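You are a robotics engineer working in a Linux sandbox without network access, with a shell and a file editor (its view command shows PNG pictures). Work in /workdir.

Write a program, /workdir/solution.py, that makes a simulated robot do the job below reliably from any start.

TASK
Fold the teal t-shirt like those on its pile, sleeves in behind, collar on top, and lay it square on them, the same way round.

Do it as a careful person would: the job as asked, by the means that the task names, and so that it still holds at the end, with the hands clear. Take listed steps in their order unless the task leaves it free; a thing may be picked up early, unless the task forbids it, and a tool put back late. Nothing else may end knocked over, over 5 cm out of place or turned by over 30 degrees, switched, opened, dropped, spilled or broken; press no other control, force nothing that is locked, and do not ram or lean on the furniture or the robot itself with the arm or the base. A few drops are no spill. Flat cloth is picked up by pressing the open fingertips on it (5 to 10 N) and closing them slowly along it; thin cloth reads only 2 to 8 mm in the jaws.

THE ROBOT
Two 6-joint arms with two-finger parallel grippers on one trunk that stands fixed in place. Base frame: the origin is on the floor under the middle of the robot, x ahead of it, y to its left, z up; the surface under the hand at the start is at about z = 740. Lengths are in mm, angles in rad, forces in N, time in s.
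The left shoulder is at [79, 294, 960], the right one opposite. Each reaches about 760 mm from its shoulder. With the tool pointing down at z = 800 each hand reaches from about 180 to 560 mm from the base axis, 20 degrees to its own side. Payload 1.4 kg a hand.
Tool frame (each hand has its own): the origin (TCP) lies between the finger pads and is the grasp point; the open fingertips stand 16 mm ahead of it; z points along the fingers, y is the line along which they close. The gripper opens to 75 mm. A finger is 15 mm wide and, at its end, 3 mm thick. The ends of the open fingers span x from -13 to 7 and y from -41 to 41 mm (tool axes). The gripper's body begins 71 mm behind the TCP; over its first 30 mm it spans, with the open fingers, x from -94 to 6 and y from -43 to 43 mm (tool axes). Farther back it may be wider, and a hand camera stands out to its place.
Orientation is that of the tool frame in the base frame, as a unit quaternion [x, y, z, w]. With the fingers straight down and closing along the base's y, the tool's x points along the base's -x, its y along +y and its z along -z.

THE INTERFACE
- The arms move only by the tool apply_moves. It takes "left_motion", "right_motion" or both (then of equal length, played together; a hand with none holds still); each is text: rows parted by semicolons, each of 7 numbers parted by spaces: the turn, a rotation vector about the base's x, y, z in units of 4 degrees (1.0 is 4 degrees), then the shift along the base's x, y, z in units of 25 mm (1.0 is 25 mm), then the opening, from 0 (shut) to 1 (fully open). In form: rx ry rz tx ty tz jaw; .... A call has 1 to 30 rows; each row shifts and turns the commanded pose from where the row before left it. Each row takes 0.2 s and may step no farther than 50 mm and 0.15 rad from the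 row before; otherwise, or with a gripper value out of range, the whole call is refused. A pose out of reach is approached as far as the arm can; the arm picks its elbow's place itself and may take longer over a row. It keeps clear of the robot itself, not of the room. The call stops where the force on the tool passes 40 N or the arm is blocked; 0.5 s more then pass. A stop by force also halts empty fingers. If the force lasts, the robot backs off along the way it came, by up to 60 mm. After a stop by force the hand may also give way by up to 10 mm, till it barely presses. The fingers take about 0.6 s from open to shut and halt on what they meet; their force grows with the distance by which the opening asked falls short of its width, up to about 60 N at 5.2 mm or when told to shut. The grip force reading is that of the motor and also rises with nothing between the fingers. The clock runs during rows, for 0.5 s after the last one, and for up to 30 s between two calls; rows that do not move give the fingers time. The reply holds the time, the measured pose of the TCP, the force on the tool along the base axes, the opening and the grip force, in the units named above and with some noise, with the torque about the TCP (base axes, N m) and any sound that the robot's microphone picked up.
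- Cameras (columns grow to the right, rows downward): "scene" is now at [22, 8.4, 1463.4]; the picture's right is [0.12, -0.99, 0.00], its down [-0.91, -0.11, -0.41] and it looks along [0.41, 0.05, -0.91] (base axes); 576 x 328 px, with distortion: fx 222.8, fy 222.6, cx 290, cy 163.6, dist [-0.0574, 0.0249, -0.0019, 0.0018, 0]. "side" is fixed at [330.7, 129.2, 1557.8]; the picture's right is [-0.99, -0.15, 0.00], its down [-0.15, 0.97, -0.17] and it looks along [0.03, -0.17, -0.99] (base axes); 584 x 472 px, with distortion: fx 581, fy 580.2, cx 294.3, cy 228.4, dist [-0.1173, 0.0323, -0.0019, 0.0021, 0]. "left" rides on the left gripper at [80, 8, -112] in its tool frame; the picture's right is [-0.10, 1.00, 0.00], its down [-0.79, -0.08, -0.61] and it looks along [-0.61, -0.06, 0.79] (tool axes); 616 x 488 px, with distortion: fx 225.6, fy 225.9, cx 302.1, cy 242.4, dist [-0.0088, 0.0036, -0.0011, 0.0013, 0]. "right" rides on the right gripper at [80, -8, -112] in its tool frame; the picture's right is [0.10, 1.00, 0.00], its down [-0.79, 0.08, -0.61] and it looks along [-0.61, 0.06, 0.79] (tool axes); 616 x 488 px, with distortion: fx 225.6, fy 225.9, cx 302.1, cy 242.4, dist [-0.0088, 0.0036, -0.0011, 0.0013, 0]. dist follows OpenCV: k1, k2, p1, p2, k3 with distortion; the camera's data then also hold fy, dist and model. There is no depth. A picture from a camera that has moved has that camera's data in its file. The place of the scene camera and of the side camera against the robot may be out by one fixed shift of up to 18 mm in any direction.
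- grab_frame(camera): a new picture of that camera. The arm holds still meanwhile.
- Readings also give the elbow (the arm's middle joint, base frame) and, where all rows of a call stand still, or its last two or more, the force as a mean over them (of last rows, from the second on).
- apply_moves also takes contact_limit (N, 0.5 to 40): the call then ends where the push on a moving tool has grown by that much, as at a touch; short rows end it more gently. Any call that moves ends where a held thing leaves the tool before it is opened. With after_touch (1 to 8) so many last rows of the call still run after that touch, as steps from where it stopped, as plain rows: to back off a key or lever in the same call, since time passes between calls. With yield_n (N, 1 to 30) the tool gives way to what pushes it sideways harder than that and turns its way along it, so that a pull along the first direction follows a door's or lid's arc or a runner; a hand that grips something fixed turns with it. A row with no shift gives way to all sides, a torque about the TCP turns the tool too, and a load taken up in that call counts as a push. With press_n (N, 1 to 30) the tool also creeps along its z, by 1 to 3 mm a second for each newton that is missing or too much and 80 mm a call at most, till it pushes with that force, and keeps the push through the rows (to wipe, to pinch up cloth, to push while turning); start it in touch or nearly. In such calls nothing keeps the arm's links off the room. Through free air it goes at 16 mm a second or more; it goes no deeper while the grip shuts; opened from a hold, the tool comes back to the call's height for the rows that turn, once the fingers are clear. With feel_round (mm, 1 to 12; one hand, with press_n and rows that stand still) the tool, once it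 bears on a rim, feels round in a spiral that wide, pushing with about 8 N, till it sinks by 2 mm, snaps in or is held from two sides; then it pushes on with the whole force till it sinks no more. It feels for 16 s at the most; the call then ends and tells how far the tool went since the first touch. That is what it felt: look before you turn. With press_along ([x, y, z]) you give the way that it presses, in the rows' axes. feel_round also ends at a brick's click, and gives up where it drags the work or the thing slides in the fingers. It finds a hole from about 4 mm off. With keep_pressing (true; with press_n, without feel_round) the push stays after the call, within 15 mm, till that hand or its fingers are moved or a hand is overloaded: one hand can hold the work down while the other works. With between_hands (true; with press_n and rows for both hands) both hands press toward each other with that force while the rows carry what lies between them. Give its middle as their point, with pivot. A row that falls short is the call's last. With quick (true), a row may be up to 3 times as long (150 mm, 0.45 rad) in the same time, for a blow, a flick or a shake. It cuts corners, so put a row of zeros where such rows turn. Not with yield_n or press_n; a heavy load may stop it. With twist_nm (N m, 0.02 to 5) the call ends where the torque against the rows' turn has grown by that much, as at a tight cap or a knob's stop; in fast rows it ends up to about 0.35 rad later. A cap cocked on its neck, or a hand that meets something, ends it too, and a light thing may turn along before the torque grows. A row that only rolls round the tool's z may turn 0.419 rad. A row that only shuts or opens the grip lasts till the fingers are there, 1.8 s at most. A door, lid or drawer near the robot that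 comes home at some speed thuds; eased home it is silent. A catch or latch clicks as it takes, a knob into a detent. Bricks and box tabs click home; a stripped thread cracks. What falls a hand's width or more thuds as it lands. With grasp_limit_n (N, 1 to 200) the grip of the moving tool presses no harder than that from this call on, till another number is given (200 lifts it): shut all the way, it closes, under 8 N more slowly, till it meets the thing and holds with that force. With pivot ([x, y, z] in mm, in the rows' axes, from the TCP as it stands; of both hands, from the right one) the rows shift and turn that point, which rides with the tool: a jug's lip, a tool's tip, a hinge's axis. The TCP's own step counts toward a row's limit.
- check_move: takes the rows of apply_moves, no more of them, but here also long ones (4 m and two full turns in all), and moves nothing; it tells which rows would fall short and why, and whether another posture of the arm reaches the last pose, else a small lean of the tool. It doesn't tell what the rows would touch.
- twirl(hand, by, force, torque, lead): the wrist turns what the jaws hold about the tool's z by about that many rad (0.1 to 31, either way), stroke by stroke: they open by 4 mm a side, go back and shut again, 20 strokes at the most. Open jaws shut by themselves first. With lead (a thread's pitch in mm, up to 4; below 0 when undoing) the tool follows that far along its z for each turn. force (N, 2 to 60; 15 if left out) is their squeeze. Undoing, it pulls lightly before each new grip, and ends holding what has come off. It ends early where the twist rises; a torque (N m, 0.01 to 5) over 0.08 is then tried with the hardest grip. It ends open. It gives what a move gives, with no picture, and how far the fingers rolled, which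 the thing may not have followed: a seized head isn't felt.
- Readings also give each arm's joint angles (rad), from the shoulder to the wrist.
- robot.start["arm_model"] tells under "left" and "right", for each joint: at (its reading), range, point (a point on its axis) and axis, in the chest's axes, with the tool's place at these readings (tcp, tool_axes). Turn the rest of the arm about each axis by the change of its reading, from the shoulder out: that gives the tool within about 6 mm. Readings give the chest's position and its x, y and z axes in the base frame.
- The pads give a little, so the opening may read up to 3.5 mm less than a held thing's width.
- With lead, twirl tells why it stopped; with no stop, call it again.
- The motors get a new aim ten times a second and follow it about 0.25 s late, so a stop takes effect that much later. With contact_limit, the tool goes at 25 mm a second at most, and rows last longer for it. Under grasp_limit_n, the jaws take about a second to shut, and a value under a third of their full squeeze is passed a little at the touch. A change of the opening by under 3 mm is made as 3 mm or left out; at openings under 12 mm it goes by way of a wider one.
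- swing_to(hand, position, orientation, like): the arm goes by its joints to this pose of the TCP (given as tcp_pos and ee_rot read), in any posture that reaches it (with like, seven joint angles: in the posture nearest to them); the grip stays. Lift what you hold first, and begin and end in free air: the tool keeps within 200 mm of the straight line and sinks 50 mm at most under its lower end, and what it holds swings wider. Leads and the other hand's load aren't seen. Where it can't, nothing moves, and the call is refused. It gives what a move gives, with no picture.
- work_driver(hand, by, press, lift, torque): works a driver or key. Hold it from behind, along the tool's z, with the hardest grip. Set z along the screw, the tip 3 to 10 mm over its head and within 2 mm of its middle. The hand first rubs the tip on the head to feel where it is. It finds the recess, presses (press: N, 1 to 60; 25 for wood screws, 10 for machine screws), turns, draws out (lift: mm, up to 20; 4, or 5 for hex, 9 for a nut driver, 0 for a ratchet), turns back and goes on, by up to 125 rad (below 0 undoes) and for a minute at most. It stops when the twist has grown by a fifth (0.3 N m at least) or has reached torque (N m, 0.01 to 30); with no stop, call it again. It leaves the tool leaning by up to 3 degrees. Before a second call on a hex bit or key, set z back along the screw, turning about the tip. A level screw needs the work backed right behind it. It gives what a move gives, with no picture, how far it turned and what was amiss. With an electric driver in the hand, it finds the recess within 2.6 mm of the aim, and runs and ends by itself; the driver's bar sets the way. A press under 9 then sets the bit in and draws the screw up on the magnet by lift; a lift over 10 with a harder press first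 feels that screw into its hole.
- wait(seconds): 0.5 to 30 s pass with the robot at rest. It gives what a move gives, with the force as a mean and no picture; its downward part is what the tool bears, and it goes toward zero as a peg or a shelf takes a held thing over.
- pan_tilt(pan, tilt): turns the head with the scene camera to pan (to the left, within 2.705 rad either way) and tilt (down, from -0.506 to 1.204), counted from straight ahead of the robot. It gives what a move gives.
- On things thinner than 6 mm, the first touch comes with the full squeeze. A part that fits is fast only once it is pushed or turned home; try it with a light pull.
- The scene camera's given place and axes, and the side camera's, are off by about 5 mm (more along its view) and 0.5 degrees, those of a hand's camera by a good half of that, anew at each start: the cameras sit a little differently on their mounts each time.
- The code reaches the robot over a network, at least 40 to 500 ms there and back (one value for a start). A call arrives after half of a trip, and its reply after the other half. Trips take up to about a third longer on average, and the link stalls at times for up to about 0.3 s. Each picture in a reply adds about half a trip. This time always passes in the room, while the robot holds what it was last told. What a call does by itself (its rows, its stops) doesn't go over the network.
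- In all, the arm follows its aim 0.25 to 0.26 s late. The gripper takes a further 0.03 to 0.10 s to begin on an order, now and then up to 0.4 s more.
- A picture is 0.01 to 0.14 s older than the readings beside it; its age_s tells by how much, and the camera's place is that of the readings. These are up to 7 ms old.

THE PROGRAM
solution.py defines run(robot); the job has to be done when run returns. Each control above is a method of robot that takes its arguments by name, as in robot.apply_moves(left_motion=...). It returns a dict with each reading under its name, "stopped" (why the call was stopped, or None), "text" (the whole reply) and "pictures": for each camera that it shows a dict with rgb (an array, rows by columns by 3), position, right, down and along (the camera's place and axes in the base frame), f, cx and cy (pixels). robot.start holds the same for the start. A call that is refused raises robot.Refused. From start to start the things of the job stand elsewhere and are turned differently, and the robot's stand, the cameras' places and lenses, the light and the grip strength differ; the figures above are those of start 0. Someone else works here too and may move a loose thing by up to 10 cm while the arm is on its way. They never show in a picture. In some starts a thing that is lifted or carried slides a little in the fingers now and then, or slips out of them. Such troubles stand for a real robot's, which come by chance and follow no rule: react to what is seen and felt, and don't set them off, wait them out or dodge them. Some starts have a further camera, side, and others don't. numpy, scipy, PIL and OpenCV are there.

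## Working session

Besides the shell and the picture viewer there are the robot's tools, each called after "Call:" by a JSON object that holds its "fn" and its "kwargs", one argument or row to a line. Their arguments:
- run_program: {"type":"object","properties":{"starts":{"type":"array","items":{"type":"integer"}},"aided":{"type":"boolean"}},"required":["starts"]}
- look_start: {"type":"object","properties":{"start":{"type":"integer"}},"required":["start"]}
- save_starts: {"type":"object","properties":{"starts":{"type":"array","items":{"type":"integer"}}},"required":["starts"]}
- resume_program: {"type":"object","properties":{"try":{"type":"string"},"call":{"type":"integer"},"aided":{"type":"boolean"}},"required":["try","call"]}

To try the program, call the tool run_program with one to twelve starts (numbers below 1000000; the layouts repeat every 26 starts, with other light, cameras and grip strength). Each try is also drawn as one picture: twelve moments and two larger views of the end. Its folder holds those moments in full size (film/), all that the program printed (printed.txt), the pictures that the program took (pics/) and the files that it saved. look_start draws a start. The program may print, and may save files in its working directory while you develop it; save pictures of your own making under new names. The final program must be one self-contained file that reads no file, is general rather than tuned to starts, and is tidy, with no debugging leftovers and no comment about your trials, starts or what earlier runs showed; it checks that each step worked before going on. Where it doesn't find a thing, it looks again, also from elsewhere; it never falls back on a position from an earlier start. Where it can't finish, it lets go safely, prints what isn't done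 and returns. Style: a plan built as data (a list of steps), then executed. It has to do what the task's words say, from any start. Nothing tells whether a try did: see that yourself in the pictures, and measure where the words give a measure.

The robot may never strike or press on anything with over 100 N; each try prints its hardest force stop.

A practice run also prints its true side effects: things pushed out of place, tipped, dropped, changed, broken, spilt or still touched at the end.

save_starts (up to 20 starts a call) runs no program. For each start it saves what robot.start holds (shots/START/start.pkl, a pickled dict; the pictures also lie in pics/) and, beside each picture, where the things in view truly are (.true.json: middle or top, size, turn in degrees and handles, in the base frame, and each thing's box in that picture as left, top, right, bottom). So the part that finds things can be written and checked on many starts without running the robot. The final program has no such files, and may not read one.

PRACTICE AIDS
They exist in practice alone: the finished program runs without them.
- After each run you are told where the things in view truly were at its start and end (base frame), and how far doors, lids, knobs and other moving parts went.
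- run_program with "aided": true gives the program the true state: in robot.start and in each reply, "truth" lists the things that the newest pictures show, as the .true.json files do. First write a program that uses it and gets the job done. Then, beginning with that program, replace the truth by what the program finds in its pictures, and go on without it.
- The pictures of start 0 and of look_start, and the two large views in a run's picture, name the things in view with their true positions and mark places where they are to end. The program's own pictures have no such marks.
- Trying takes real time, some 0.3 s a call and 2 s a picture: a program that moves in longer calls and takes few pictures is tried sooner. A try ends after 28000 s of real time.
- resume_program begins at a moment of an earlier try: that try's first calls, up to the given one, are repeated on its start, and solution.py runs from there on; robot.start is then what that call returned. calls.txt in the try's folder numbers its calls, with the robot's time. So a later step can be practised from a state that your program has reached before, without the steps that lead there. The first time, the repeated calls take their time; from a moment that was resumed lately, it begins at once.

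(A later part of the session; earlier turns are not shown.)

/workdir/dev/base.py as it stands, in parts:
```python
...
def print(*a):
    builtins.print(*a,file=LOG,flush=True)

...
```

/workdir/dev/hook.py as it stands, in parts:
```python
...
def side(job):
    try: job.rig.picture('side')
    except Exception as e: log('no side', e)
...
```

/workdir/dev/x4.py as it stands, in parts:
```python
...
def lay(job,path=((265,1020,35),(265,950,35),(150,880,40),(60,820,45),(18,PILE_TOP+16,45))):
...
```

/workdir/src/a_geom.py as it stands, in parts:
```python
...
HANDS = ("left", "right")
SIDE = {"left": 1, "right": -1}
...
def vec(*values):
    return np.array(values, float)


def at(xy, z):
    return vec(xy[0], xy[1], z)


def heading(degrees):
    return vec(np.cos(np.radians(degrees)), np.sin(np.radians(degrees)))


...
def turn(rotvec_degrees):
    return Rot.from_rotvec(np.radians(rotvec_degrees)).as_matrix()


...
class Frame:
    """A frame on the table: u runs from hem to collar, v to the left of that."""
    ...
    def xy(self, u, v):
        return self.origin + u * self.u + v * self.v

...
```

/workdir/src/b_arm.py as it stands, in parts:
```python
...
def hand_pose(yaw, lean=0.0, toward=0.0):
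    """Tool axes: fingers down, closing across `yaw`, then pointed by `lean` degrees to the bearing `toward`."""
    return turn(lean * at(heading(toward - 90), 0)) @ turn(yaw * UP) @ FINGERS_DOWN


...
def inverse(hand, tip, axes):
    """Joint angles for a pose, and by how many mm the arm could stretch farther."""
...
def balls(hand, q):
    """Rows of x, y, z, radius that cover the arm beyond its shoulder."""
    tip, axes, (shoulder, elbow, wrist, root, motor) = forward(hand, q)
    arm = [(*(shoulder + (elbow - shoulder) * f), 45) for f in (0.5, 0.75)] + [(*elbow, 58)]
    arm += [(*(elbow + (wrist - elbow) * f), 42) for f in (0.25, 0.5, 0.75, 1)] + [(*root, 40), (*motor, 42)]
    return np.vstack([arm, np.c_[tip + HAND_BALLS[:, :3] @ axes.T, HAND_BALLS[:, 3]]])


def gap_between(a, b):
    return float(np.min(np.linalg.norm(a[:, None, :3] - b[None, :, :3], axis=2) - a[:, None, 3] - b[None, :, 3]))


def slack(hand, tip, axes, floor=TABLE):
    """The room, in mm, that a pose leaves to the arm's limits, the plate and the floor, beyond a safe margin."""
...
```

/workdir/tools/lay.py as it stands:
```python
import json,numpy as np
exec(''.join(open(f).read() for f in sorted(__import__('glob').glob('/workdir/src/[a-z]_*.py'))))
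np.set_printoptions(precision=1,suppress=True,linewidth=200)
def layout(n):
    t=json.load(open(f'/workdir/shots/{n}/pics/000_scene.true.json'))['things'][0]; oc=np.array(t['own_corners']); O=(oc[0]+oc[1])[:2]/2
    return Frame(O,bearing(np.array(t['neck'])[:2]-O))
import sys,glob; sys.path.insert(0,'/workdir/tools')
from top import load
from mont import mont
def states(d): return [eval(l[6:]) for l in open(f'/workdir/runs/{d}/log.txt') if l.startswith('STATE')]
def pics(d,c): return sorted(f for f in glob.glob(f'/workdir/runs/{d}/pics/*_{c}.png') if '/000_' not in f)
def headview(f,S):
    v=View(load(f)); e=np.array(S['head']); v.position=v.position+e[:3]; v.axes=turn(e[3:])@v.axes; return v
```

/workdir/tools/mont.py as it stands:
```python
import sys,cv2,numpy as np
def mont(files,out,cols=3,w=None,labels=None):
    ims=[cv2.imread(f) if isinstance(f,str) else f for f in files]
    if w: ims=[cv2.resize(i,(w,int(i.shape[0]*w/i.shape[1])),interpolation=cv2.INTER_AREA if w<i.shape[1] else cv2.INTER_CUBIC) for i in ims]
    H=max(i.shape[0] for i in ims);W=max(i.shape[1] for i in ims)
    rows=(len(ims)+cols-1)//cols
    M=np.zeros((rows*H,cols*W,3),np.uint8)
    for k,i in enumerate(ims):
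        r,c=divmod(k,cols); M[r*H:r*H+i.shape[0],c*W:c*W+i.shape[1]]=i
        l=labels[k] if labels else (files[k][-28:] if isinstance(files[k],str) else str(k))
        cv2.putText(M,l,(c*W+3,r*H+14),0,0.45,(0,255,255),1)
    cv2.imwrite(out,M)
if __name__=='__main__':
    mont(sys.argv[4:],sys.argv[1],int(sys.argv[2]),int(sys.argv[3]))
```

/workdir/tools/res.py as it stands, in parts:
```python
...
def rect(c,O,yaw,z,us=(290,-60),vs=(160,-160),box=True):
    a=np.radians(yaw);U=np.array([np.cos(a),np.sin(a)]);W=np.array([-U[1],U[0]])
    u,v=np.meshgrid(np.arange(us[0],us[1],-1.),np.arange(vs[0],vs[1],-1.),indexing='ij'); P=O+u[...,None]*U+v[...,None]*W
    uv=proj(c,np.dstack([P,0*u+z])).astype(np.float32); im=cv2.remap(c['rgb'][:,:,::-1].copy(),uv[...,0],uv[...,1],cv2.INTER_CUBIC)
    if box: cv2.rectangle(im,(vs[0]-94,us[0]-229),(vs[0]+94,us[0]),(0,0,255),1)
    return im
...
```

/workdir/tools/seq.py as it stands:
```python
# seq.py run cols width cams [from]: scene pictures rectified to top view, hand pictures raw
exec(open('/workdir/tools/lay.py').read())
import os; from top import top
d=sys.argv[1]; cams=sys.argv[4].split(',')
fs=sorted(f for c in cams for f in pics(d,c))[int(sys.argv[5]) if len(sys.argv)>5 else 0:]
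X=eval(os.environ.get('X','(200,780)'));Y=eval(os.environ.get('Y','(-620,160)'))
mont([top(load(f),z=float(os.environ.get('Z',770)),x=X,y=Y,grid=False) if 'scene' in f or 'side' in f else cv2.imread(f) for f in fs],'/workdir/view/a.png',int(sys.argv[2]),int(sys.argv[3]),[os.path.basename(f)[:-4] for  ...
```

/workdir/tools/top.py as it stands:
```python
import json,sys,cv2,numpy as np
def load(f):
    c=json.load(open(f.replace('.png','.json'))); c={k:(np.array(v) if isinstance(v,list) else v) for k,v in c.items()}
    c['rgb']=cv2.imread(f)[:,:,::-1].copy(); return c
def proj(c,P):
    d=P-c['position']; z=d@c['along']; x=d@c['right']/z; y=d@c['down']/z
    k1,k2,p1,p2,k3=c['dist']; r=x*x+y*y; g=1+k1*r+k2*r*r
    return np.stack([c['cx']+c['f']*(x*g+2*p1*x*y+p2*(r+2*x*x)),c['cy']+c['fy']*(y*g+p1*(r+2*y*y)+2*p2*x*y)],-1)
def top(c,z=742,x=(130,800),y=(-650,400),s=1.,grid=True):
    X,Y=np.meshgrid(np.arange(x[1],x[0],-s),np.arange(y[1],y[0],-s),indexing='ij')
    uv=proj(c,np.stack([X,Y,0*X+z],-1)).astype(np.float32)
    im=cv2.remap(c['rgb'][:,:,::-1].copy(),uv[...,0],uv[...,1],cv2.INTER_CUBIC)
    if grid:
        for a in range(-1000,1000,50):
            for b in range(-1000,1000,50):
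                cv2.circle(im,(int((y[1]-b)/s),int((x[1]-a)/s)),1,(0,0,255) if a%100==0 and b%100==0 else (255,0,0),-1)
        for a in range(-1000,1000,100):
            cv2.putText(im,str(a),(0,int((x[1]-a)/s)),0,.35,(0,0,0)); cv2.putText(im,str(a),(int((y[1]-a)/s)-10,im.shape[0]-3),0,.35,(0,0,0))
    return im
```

```bash
cd /workdir && grep -v '^STATE' runs/018_start9/log.txt | grep -v -e 'swing<park' -e 'truth' | cut -c1-190; X='(180,760)' Y='(-600,330)' python3 tools/seq.py 018_start9 4 330 scene
```

```text
   shirt [274.9  38.3] 2.5
== see
[66] head_view<see_pile scene
   box res -3.7 3.7 309
   true pile [423.0, -406.0, 771.0] -27.0
   true pile [432.0, -403.0, 750.0] -29.0
   pile [ 439.7 -409.9] -31.0
[67] side<dev_run side
   shirt [274.9  38.3] 2.5
   cpu 0.1
== turn
[68] head_view<seek_packet scene
packet [505.7  42.6] 8.10481657461882 0.8461089537643031
[69] swing<turn_packet  t=115 |l23 [504 126 813] e[-1 -1 -1] F[ 0 -0  0] w53.6 g0
[70] pinch<turn_packet  t=116 |l1 [504 128 778] e[-1 -0  2] F[-1 -0  1] w53.6 g0
[71] pinch<turn_packet  t=117 |l2 [504 128 753] e[-1  0 -0] F[-1  1  1] w53.6 g0
[72] pinch<turn_packet  t=118 |l4 [505 128 743] e[ -0   0 -10] F[-1  0  5] w53.6 g0
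[73] pinch<turn_packet  t=120 |l8 [521 119 742] e[ -5   5 -11] F[-3  1  7] w6.7 g13
[74] turn_packet<dev_run  t=127 |l30 [261 234 758] e[ 0  1 -4] F[-0  2  0] w6.4 g10
[75] turn_packet<dev_run  t=131 |l17 [453  41 759] e[-2  1 -3] F[-1  0 -1] w5.8 g7
[76] turn_packet<dev_run  t=132 |l1 [454  40 758] e[-1  1 -4] F[-2  0 -0] w35.7 g0
[77] turn_packet<dev_run  t=134 |l7 [447  16 843] e[-2  0 -6] F[ 2 -2 -1] w35.7 g0
[79] head_view<seek_packet scene
packet [518.6  81.3] 143.00013493410444 0.8717711321205717
[80] side<dev_run side
   shirt [518.6  81.3] 143.0
   cpu 0.5
== fetch
[81] head_view<see_pile scene
   box res -3.9 3.9 317
   true pile [423.0, -406.0, 771.0] -27.0
   true pile [432.0, -403.0, 750.0] -29.0
   pile [ 439.8 -410. ] -30.9
push [ 22.9 220. ] 13 [72, 33, 33, 81] [ 0.  0. -1.]
[82] swing<push_pile  t=143 |r19 [ 400 -558  839] e[-2  1 -1] F[ 1 -0 -2] w74.8 g0
[83] push_pile<fetch  t=145 |r5 [ 402 -560  748] e[ 0 -1 -0] F[-1  0 -0] w74.8 g0
[84] hand_view<push_pile right
[85] push_pile<fetch  t=150 |r22 [ 441 -319  753] e[ -4 -14   4] F[-2 -3  6] w75.1 g0
[86] hand_view<push_pile right
[87] push_pile<fetch  t=153 |r6 [ 423 -342  848] e[-2 -3 -2] F[ 1  0 -1] w74.8 g0
[89] head_view<see_pile scene
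   box res 0.2 4.4 328
   pile [ 456.2 -199.6] -31.5
[90] side<dev_run side
   shirt [518.6  81.3] 143.0
   cpu 0.3
== lay
[91] head_view<seek_packet scene
packet [518.6  81.2] 143.0526209498736 0.8705436250504847
[92] swing<lay2  t=163 |l24 [554 142 812] e[ 0  2 -2] F[ 0  1 -1] w53.9 g0 |r24 [468  28 819] e[-4 -3  2] F[-1 -1  0] w53.9 g0
[93] pinch<lay2  t=164 |l1 [554 142 775] e[ 0  2 -2] F[ 2 -0 -1] w53.9 g0 |r1 [468  26 780] e[-4 -5  1] F[-1 -1  0] w53.9 g0
[94] pinch<lay2  t=165 |l2 [555 144 752] e[ 1  4 -2] F[-2  2  0] w53.9 g0 |r2 [469  26 757] e[-3 -5  1] F[-1 -1  1] w53.9 g0
[95] pinch<lay2  t=167 |l4 [555 143 742] e[  1   4 -11] F[-2  2  5] w53.9 g0 |r4 [469  26 747] e[-3 -5 -9] F[-2 -2  4] w53.9 g0
[96] pinch<lay2  t=170 |l8 [549 156 742] e[ 15   0 -12] F[3 2 6] w3.2 g54 |r8 [454  41 747] e[ 2 -5 -9] F[-3 -4  6] w5.5 g10
  wp [5, 58] 42
  wp [4, 34] 25
  wp [0, 7] 57
  wp [3, 5] 69
  wp [11, 6] 91
  wp [19, 5] 96
  wp [-52, 5] 90
  wp [-52, 5] 90
  wp [-52, 5] 90
  wp [-52, 5] 90
[97] go<lay2  t=176 |l30 [ 550  -75 1032] e[-3  2 -5] F[-3  2 -1] w2.6 g54 |r30 [ 476 -198 1034] e[-0 -3 -3] F[-1  0 -1] w5.2 g8
[98] go<lay2  t=179 |l9 [ 562 -174 1016] e[-3  0 -6] F[-2 -0 -0] w2.6 g54 |r9 [ 513 -317 1036] e[-1 -0 -1] F[-1  1 -0] w5.2 g8
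[99] head_view<lay2 scene
  wp [-36, 22] 73
  wp [9, 121] 97
  wp [13, 104] 88
  wp [48, 56] 71
[100] go<lay2  t=185 |l25 [ 436 -105  801] e[ 2 -2 -3] F[ 2 -2  1] w2.6 g54 |r25 [ 364 -225  803] e[ 4 -2 -0] F[ 0 -0  2] w4.9 g7
[101] head_view<lay2 scene
[102] lay2<dev_run  t=186 |l1 [ 434 -103  800] e[ 0  1 -4] F[-1  2  0] w35.7 g0 |r1 [ 362 -225  802] e[ 1 -2 -2] F[-1  0  0] w35.7 g0
  wp [78, 28] 71
  wp [33, 50] 70
  wp [7, 77] 198
[103] go<lay2  t=189 |l10 [447 -39 887] e[-1  3 -5] F[-3  1 -2] w35.7 g0 |r10 [ 312 -265  889] e[-0 -1 -3] F[-0  0  0] w35.7 g0
[105] head_view<lay2 scene
   pile [ 456.2 -199.6] -31.5
[106] side<dev_run side
   shirt [518.6  81.3] 143.0
   cpu 0.7
== back
push [ -16.4 -210.4] 7 [13, 31, 36, 83] [ 0.1  0.1 -1. ]
[107] swing<push_pile  t=199 |r20 [488 -55 839] e[-1 -1 -1] F[-0 -1 -1] w74.8 g0
[108] push_pile<back  t=201 |r5 [489 -56 746] e[ 0 -2 -2] F[-0  1  1] w74.8 g0
[109] hand_view<push_pile right
[110] push_pile<back  t=206 |r21 [ 457 -293  746] e[ 6  5 -1] F[2 2 4] w74.8 g0
[111] hand_view<push_pile right
[112] push_pile<back  t=208 |r6 [ 471 -268  848] e[-2 -4 -2] F[ 1 -0 -0] w74.8 g0
[114] head_view<see_pile scene
   box res 0.6 3.6 316
   true pile [419.0, -395.0, 771.0] -35.0
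   true pile [427.0, -391.0, 750.0] -33.0
   pile [ 430.7 -403.1] -32.1
[115] side<dev_run side
   shirt [518.6  81.3] 143.0
   cpu 0.3
wall 471.4830801486969
```

View /workdir/view/a.png

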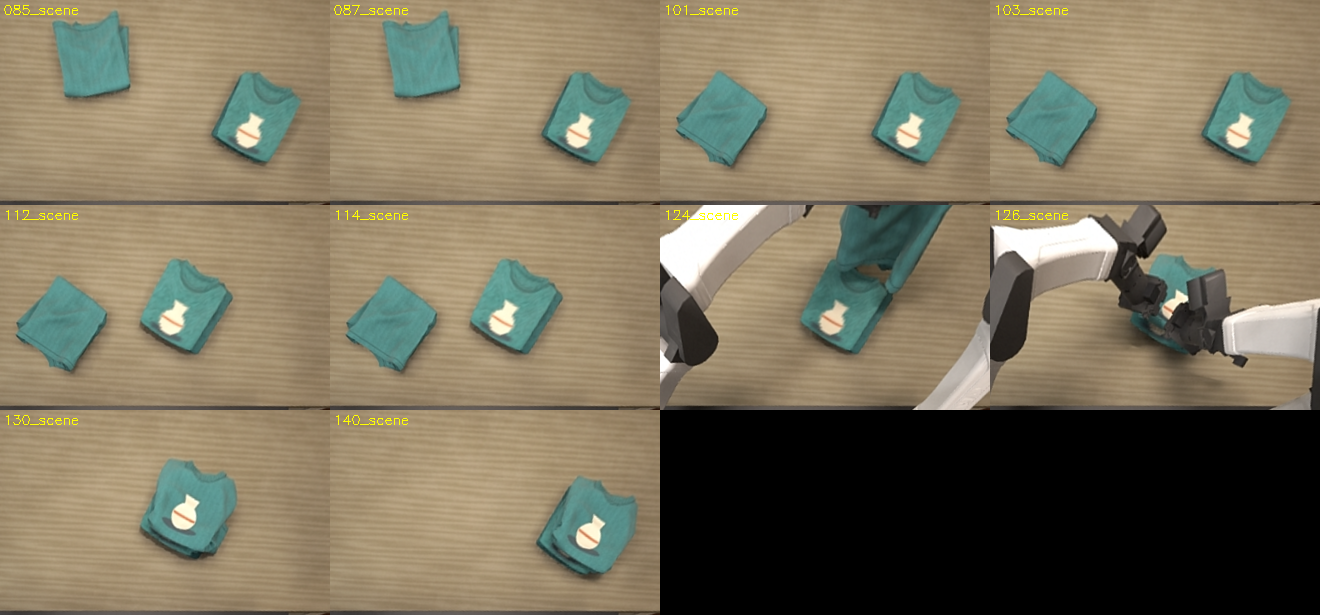

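```bash
cd /workdir && ls runs/018_start9/pics | grep png | tr '\n' ' '; python3 - <<'E'
import sys; sys.path.insert(0,'tools'); from mont import mont; import glob,cv2
from top import *
d='runs/018_start9/pics/'
S=sorted(glob.glob(d+'*side.png')); R=sorted(glob.glob(d+'*right.png')); C=sorted(glob.glob(d+'*scene.png'))
im=[top(load(S[1]),752,(480,780),(-120,180),grid=False) if 0 else top(load(S[1]),752,(470,790),(-100,220),grid=False), top(load(S[2]),752,(280,600),(0,320),grid=False), top(load(S[4]),795,(290,610),(-360,-40),grid=False)]
im+=[cv2.imread(C[7])[20:180,220:380], cv2.imread(R[-2])[60:488,100:528], cv2.imread(R[-1])[60:488,100:528]]
mont(im,'view/a.png',3,400)
E
```

```text
085_scene.png 086_side.png 087_scene.png 101_scene.png 102_side.png 103_scene.png 106_right.png 109_right.png 112_scene.png 113_side.png 114_scene.png 124_scene.png 126_scene.png 130_scene.png 131_side.png 134_right.png 137_right.png 140_scene.png 141_side.png 
```

View /workdir/view/a.png

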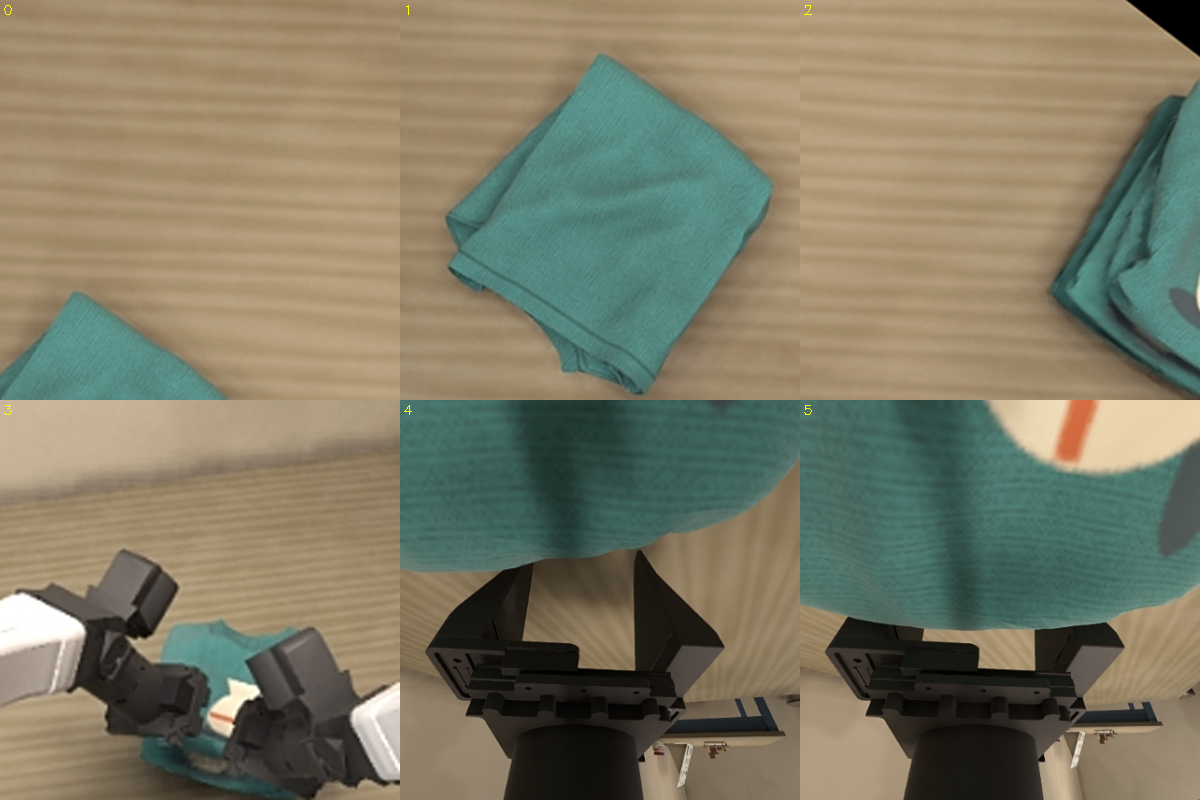

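```bash
cd /workdir && python3 - <<'E'
import sys; sys.path.insert(0,'tools'); from mont import mont; import glob,cv2
d='runs/018_start9/'
f=cv2.imread(d+'film.png'); print(f.shape, sorted(x[-11:] for x in glob.glob(d+'film/*')))
a=cv2.imread(d+'pics/124_scene.png')[40:200,220:380]
H=f.shape[0]; W=f.shape[1]
cv2.imwrite('view/b.png',f[int(H*.55):])
mont([a,cv2.imread(d+'pics/130_scene.png')[90:200,250:360],cv2.imread(d+'pics/131_side.png')[:220,180:400]],'view/a.png',3,400)
E
```

```text
(1000, 1280, 3) ['00_103s.png', '01_109s.png', '02_109s.png', '03_127s.png', '04_138s.png', '05_150s.png', '06_157s.png', '07_167s.png', '08_179s.png', '09_194s.png', '10_206s.png', '11_213s.png']
```

View /workdir/view/a.png

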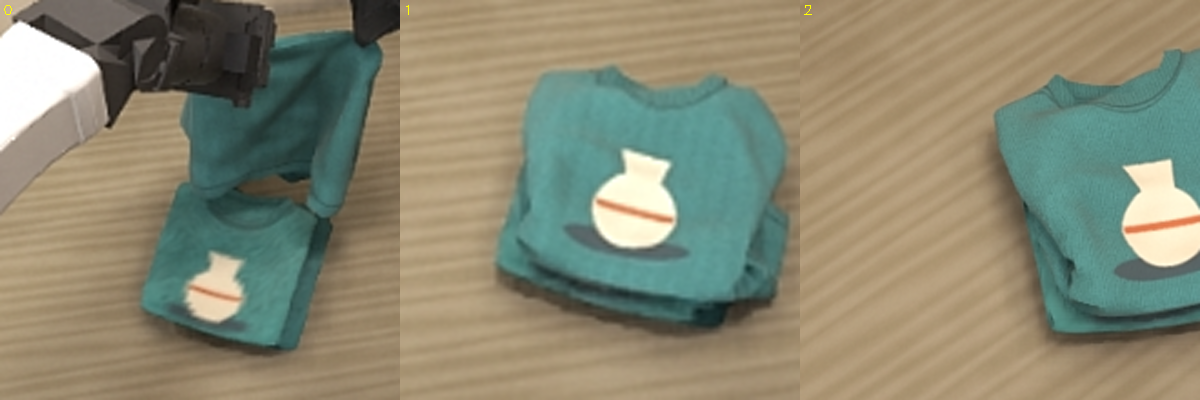

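View /workdir/view/b.png

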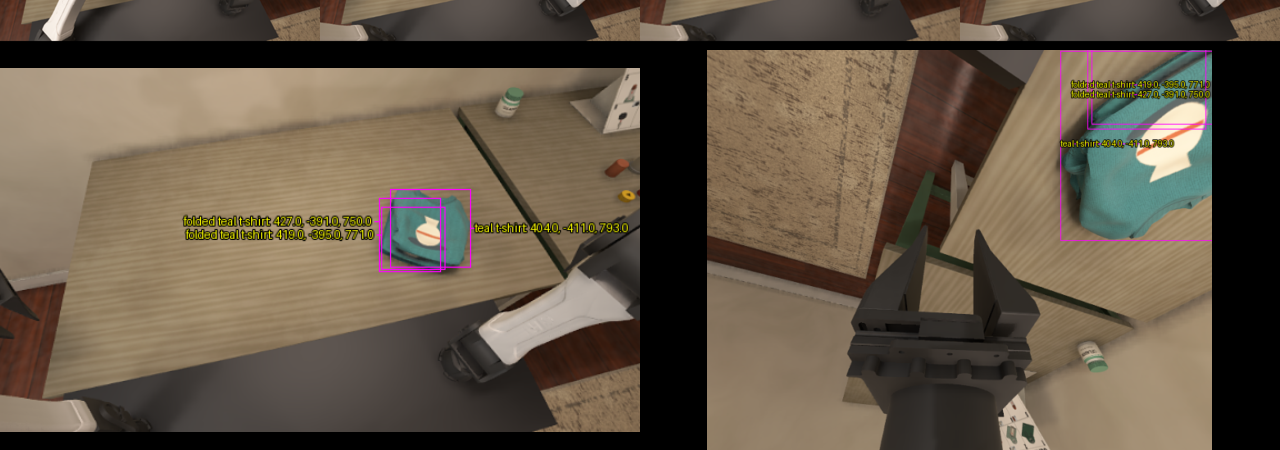

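```bash
cd /workdir && cat > /tmp/t.py <<'E'
exec(open('/workdir/tools/lay.py').read())
def ax(F,s,lam,th): return turn(-th*at(F.v,0))@hand_pose(F.yaw-s*90,lam,F.yaw-s*90)
def best(h,F,u,z,lam,ths):
    s=SIDE[h]; tip=at(F.xy(u,s*70),z); return max((slack(h,tip,ax(F,s,lam,t)),t) for t in ths)
print('lay: rows y, cols x=340,380,420,460 ; min slack L/R')
for lam in (25,35):
  for psi in (-30,-15,0,15,30):
    o=f'lam{lam} psi{psi:4d} '
    for y in (-60,-120,-180):
        o+=f' | y{y} '
        for x in (340,380,420,460):
            Q=Frame(vec(x,y)-114*heading(psi),psi)
            r=[min(best(h,Q,225,1030,lam,range(-20,61,10))[0],best(h,Q,30,804,lam,range(-20,41,10))[0],best(h,Q,0,850,lam,range(-20,41,10))[0]) for h in HANDS]
            o+=f'{r[0]:4.0f}/{r[1]:<4.0f}'
    print(o)
print('pick')
for hd in (90,105,120,135,150):
  o=f'h{hd}'
  for F in ((420,80),(470,80),(520,80),(420,130),(470,130)):
    B=Frame(F,hd-180); o+=f' |{F}'
    for h in HANDS:
        ok=[l for l in range(-10,51,5) if best(h,B,-7,744,l,[0])[0]>=0 and best(h,B,-100,1000,l,range(-40,61,10))[0]>=0]
        o+=f' {ok[0]}..{ok[-1]}' if ok else ' -'
  print(o)
B=Frame((470,80),-45)
for a,b in ((25,25),(15,25),(10,30),(10,40),(0,40),(0,50),(20,20)): print(a,b,round(gap_between(*[balls(h,inverse(h,at(B.xy(0,SIDE[h]*70),744),ax(B,SIDE[h],l,0))[0]) for h,l in zip(HANDS,(a,b))])),end='; ')
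E
python3 /tmp/t.py
```

```text
lay: rows y, cols x=340,380,420,460 ; min slack L/R
lam25 psi -30  | y-60   80/-11   85/17    80/51    59/88   | y-120   78/-11   87/17    59/51    30/88   | y-180   64/-11   49/17    24/51    -3/88  
lam25 psi -15  | y-60   64/17    89/52    94/89    85/94   | y-120   64/17    89/52    81/89    54/94   | y-180   56/17    67/52    44/85    18/94  
lam25 psi   0  | y-60   42/42    82/82    94/94    94/94   | y-120   42/42    82/74    93/94    68/94   | y-180   42/42    70/70    54/80    30/79  
lam25 psi  15  | y-60   17/64    52/88    89/85    94/81   | y-120   17/54    52/61    85/55    72/48   | y-180   17/24    52/24    51/15    30/15  
lam25 psi  30  | y-60  -11/44    17/34    51/26    88/17   | y-120  -11/12    17/7     51/-8    61/-11  | y-180  -11/-26   17/-26   33/-26   16/-35 
lam35 psi -30  | y-60   84/-25   78/-8    69/30    52/70   | y-120   86/-25   87/-8    58/30    27/70   | y-180   79/-25   53/-8    25/30    -4/70  
lam35 psi -15  | y-60   66/-5    91/34    92/73    88/92   | y-120   66/-5    91/34    90/73    61/92   | y-180   66/-5    82/34    56/73    28/92  
lam35 psi   0  | y-60   41/41    81/81    92/92    92/92   | y-120   41/41    81/79    92/92    86/90   | y-180   41/41    81/55    76/58    51/60  
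lam35 psi  15  | y-60   -5/65    34/79    73/74    92/66   | y-120   -5/42    34/33    73/30    92/28   | y-180   -5/-3    34/-1    73/-2    61/-8  
lam35 psi  30  | y-60  -25/20    -8/9     30/3     70/-2   | y-120  -25/-12   -8/-15   30/-28   70/-32  | y-180  -25/-47   -8/-45   30/-44   56/-62 
pick
h90 |(420, 80) - 0..45 |(470, 80) - 15..45 |(520, 80) - 25..45 |(420, 130) - 15..45 |(470, 130) - 25..45
h105 |(420, 80) - 5..45 |(470, 80) - 15..45 |(520, 80) - 25..45 |(420, 130) - 15..45 |(470, 130) - 20..45
h120 |(420, 80) - 10..45 |(470, 80) - 15..45 |(520, 80) - 25..45 |(420, 130) - 15..45 |(470, 130) - 25..45
h135 |(420, 80) -10..-5 10..45 |(470, 80) -10..-5 20..45 |(520, 80) -10..-5 30..45 |(420, 130) - 20..45 |(470, 130) - 25..45
h150 |(420, 80) -10..20 15..45 |(470, 80) -10..20 15..45 |(520, 80) -10..10 15..45 |(420, 130) -10..10 25..45 |(470, 130) -10..10 25..45
25 25 80; 15 25 57; 10 30 58; 10 40 80; 0 40 61; 0 50 75; 20 20 55; 
```

```bash
cd /workdir && cat > /tmp/t.py <<'E'
exec(open('/workdir/tools/lay.py').read())
from top import top
ims=[]
for n in range(26):
    im=top(load(f'shots/{n}/pics/000_scene.png'),740,(100,950),(-850,750),6.,grid=False)
    for x in (200,300): cv2.line(im,(0,int((950-x)/6)),(300,int((950-x)/6)),(0,0,255) if x==200 else (255,0,0),1)
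    cv2.line(im,(125,0),(125,200),(255,255,255),1)
    ims.append(im)
mont(ims,'view/a.png',5,None,[str(n) for n in range(26)])
E
python3 /tmp/t.py
```

```text
(no output)
```

View /workdir/view/a.png

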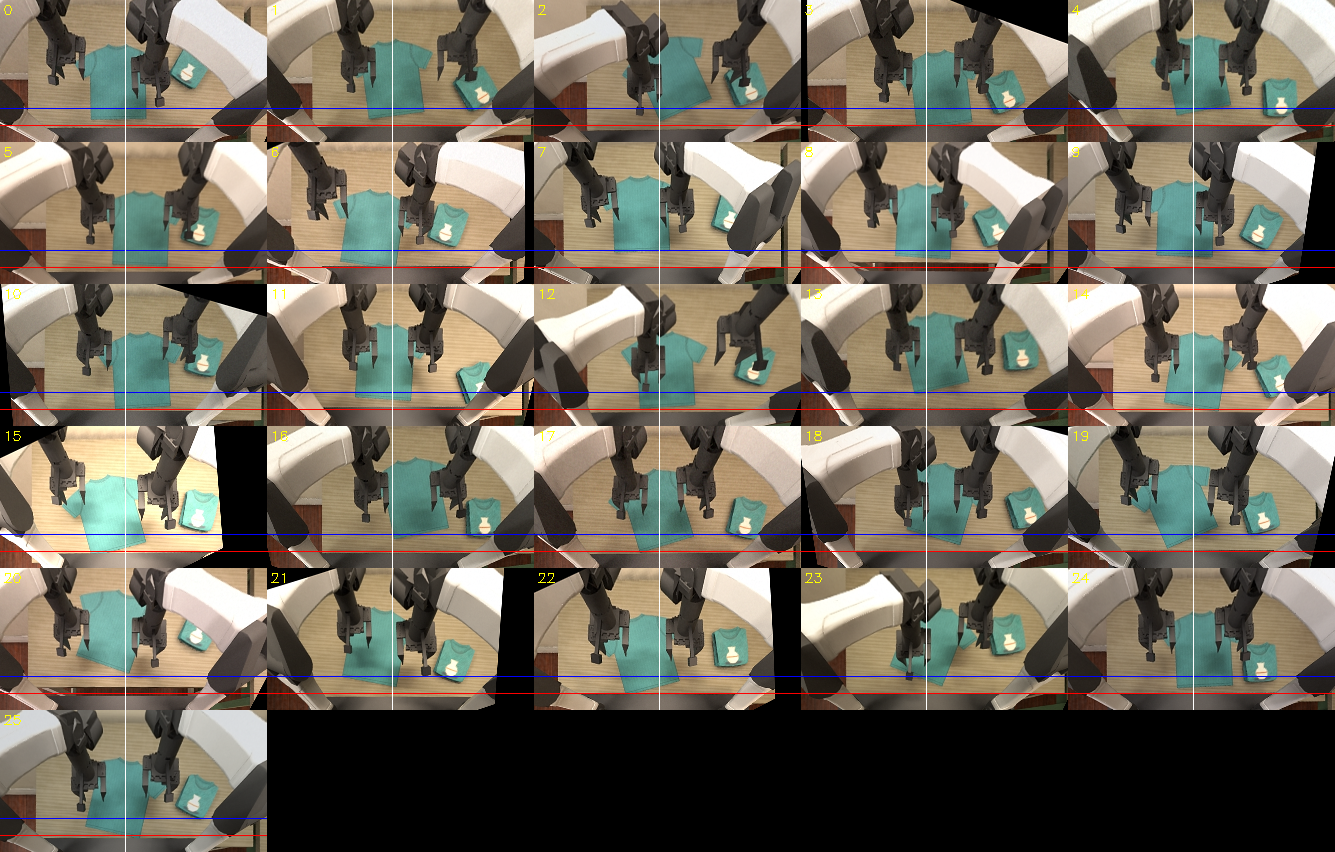

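```bash
cd /workdir && cat > /tmp/t.py <<'E'
exec(open('/workdir/tools/lay.py').read())
from res import rect
S=states('018_start9')[2]; Q=Frame(S['pile'][:2],S['pile'][2])
c=load('runs/018_start9/pics/113_side.png'); print(c['position'])
a=rect(c,Q.origin,Q.yaw,778)
c=load('runs/018_start9/pics/112_scene.png'); v=headview('runs/018_start9/pics/112_scene.png',S); c['position']=v.position; c['right'],c['down'],c['along']=v.axes.T
b=rect(c,Q.origin,Q.yaw,778)
mont([a,b,cv2.imread('runs/018_start9/pics/106_right.png')[:420,100:500]],'view/a.png',3,400)
E
python3 /tmp/t.py
```

```text
[ 224.5  131.2 1555.2]
```

View /workdir/view/a.png

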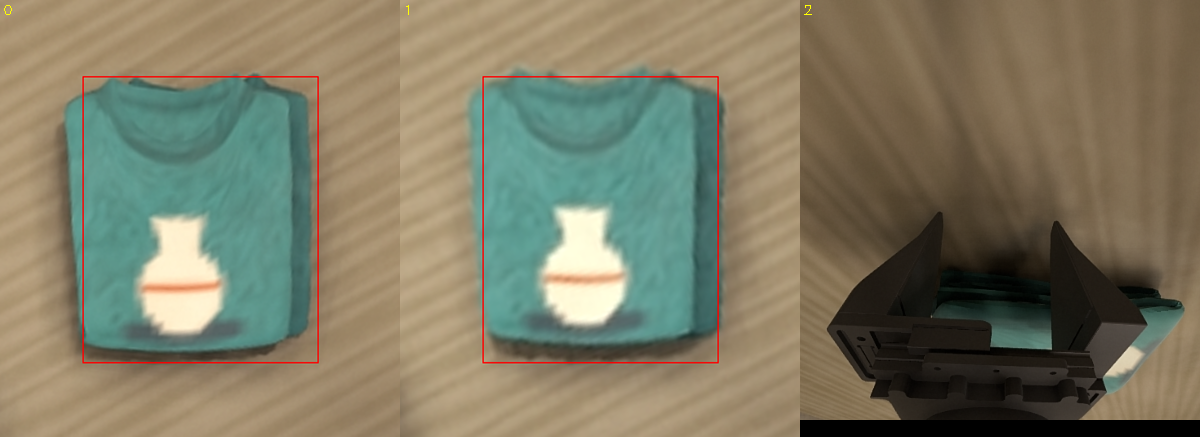

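```bash
cd /workdir && cat > /tmp/t.py <<'E'
exec(open('/workdir/tools/lay.py').read())
from res import rect
ims=[]
for k in (3,4):
  for s in (0,1,4,8,9,11):
    d=f'015_start{s}'; St=states(d); F=pics(d,'side')
    if len(F)<=k: ims.append(np.zeros((10,10,3),np.uint8)); continue
    S=St[4]['shirt']; im=rect(load(F[k]),np.array(S[:2]),S[2],748,(490,-30) if k==3 else (490,180),(140,-140),box=False)
    for v in (-94,94): cv2.line(im,(140-v,0),(140-v,600),(0,0,255),1)
    ims.append(im)
ims=[i for i in ims if i.shape[0]>10]; n=len(ims)//2
cv2.imwrite('view/a.png',np.vstack([np.hstack(ims[:n]),np.hstack(ims[n:])]))
E
python3 /tmp/t.py
```

```text
(no output)
```

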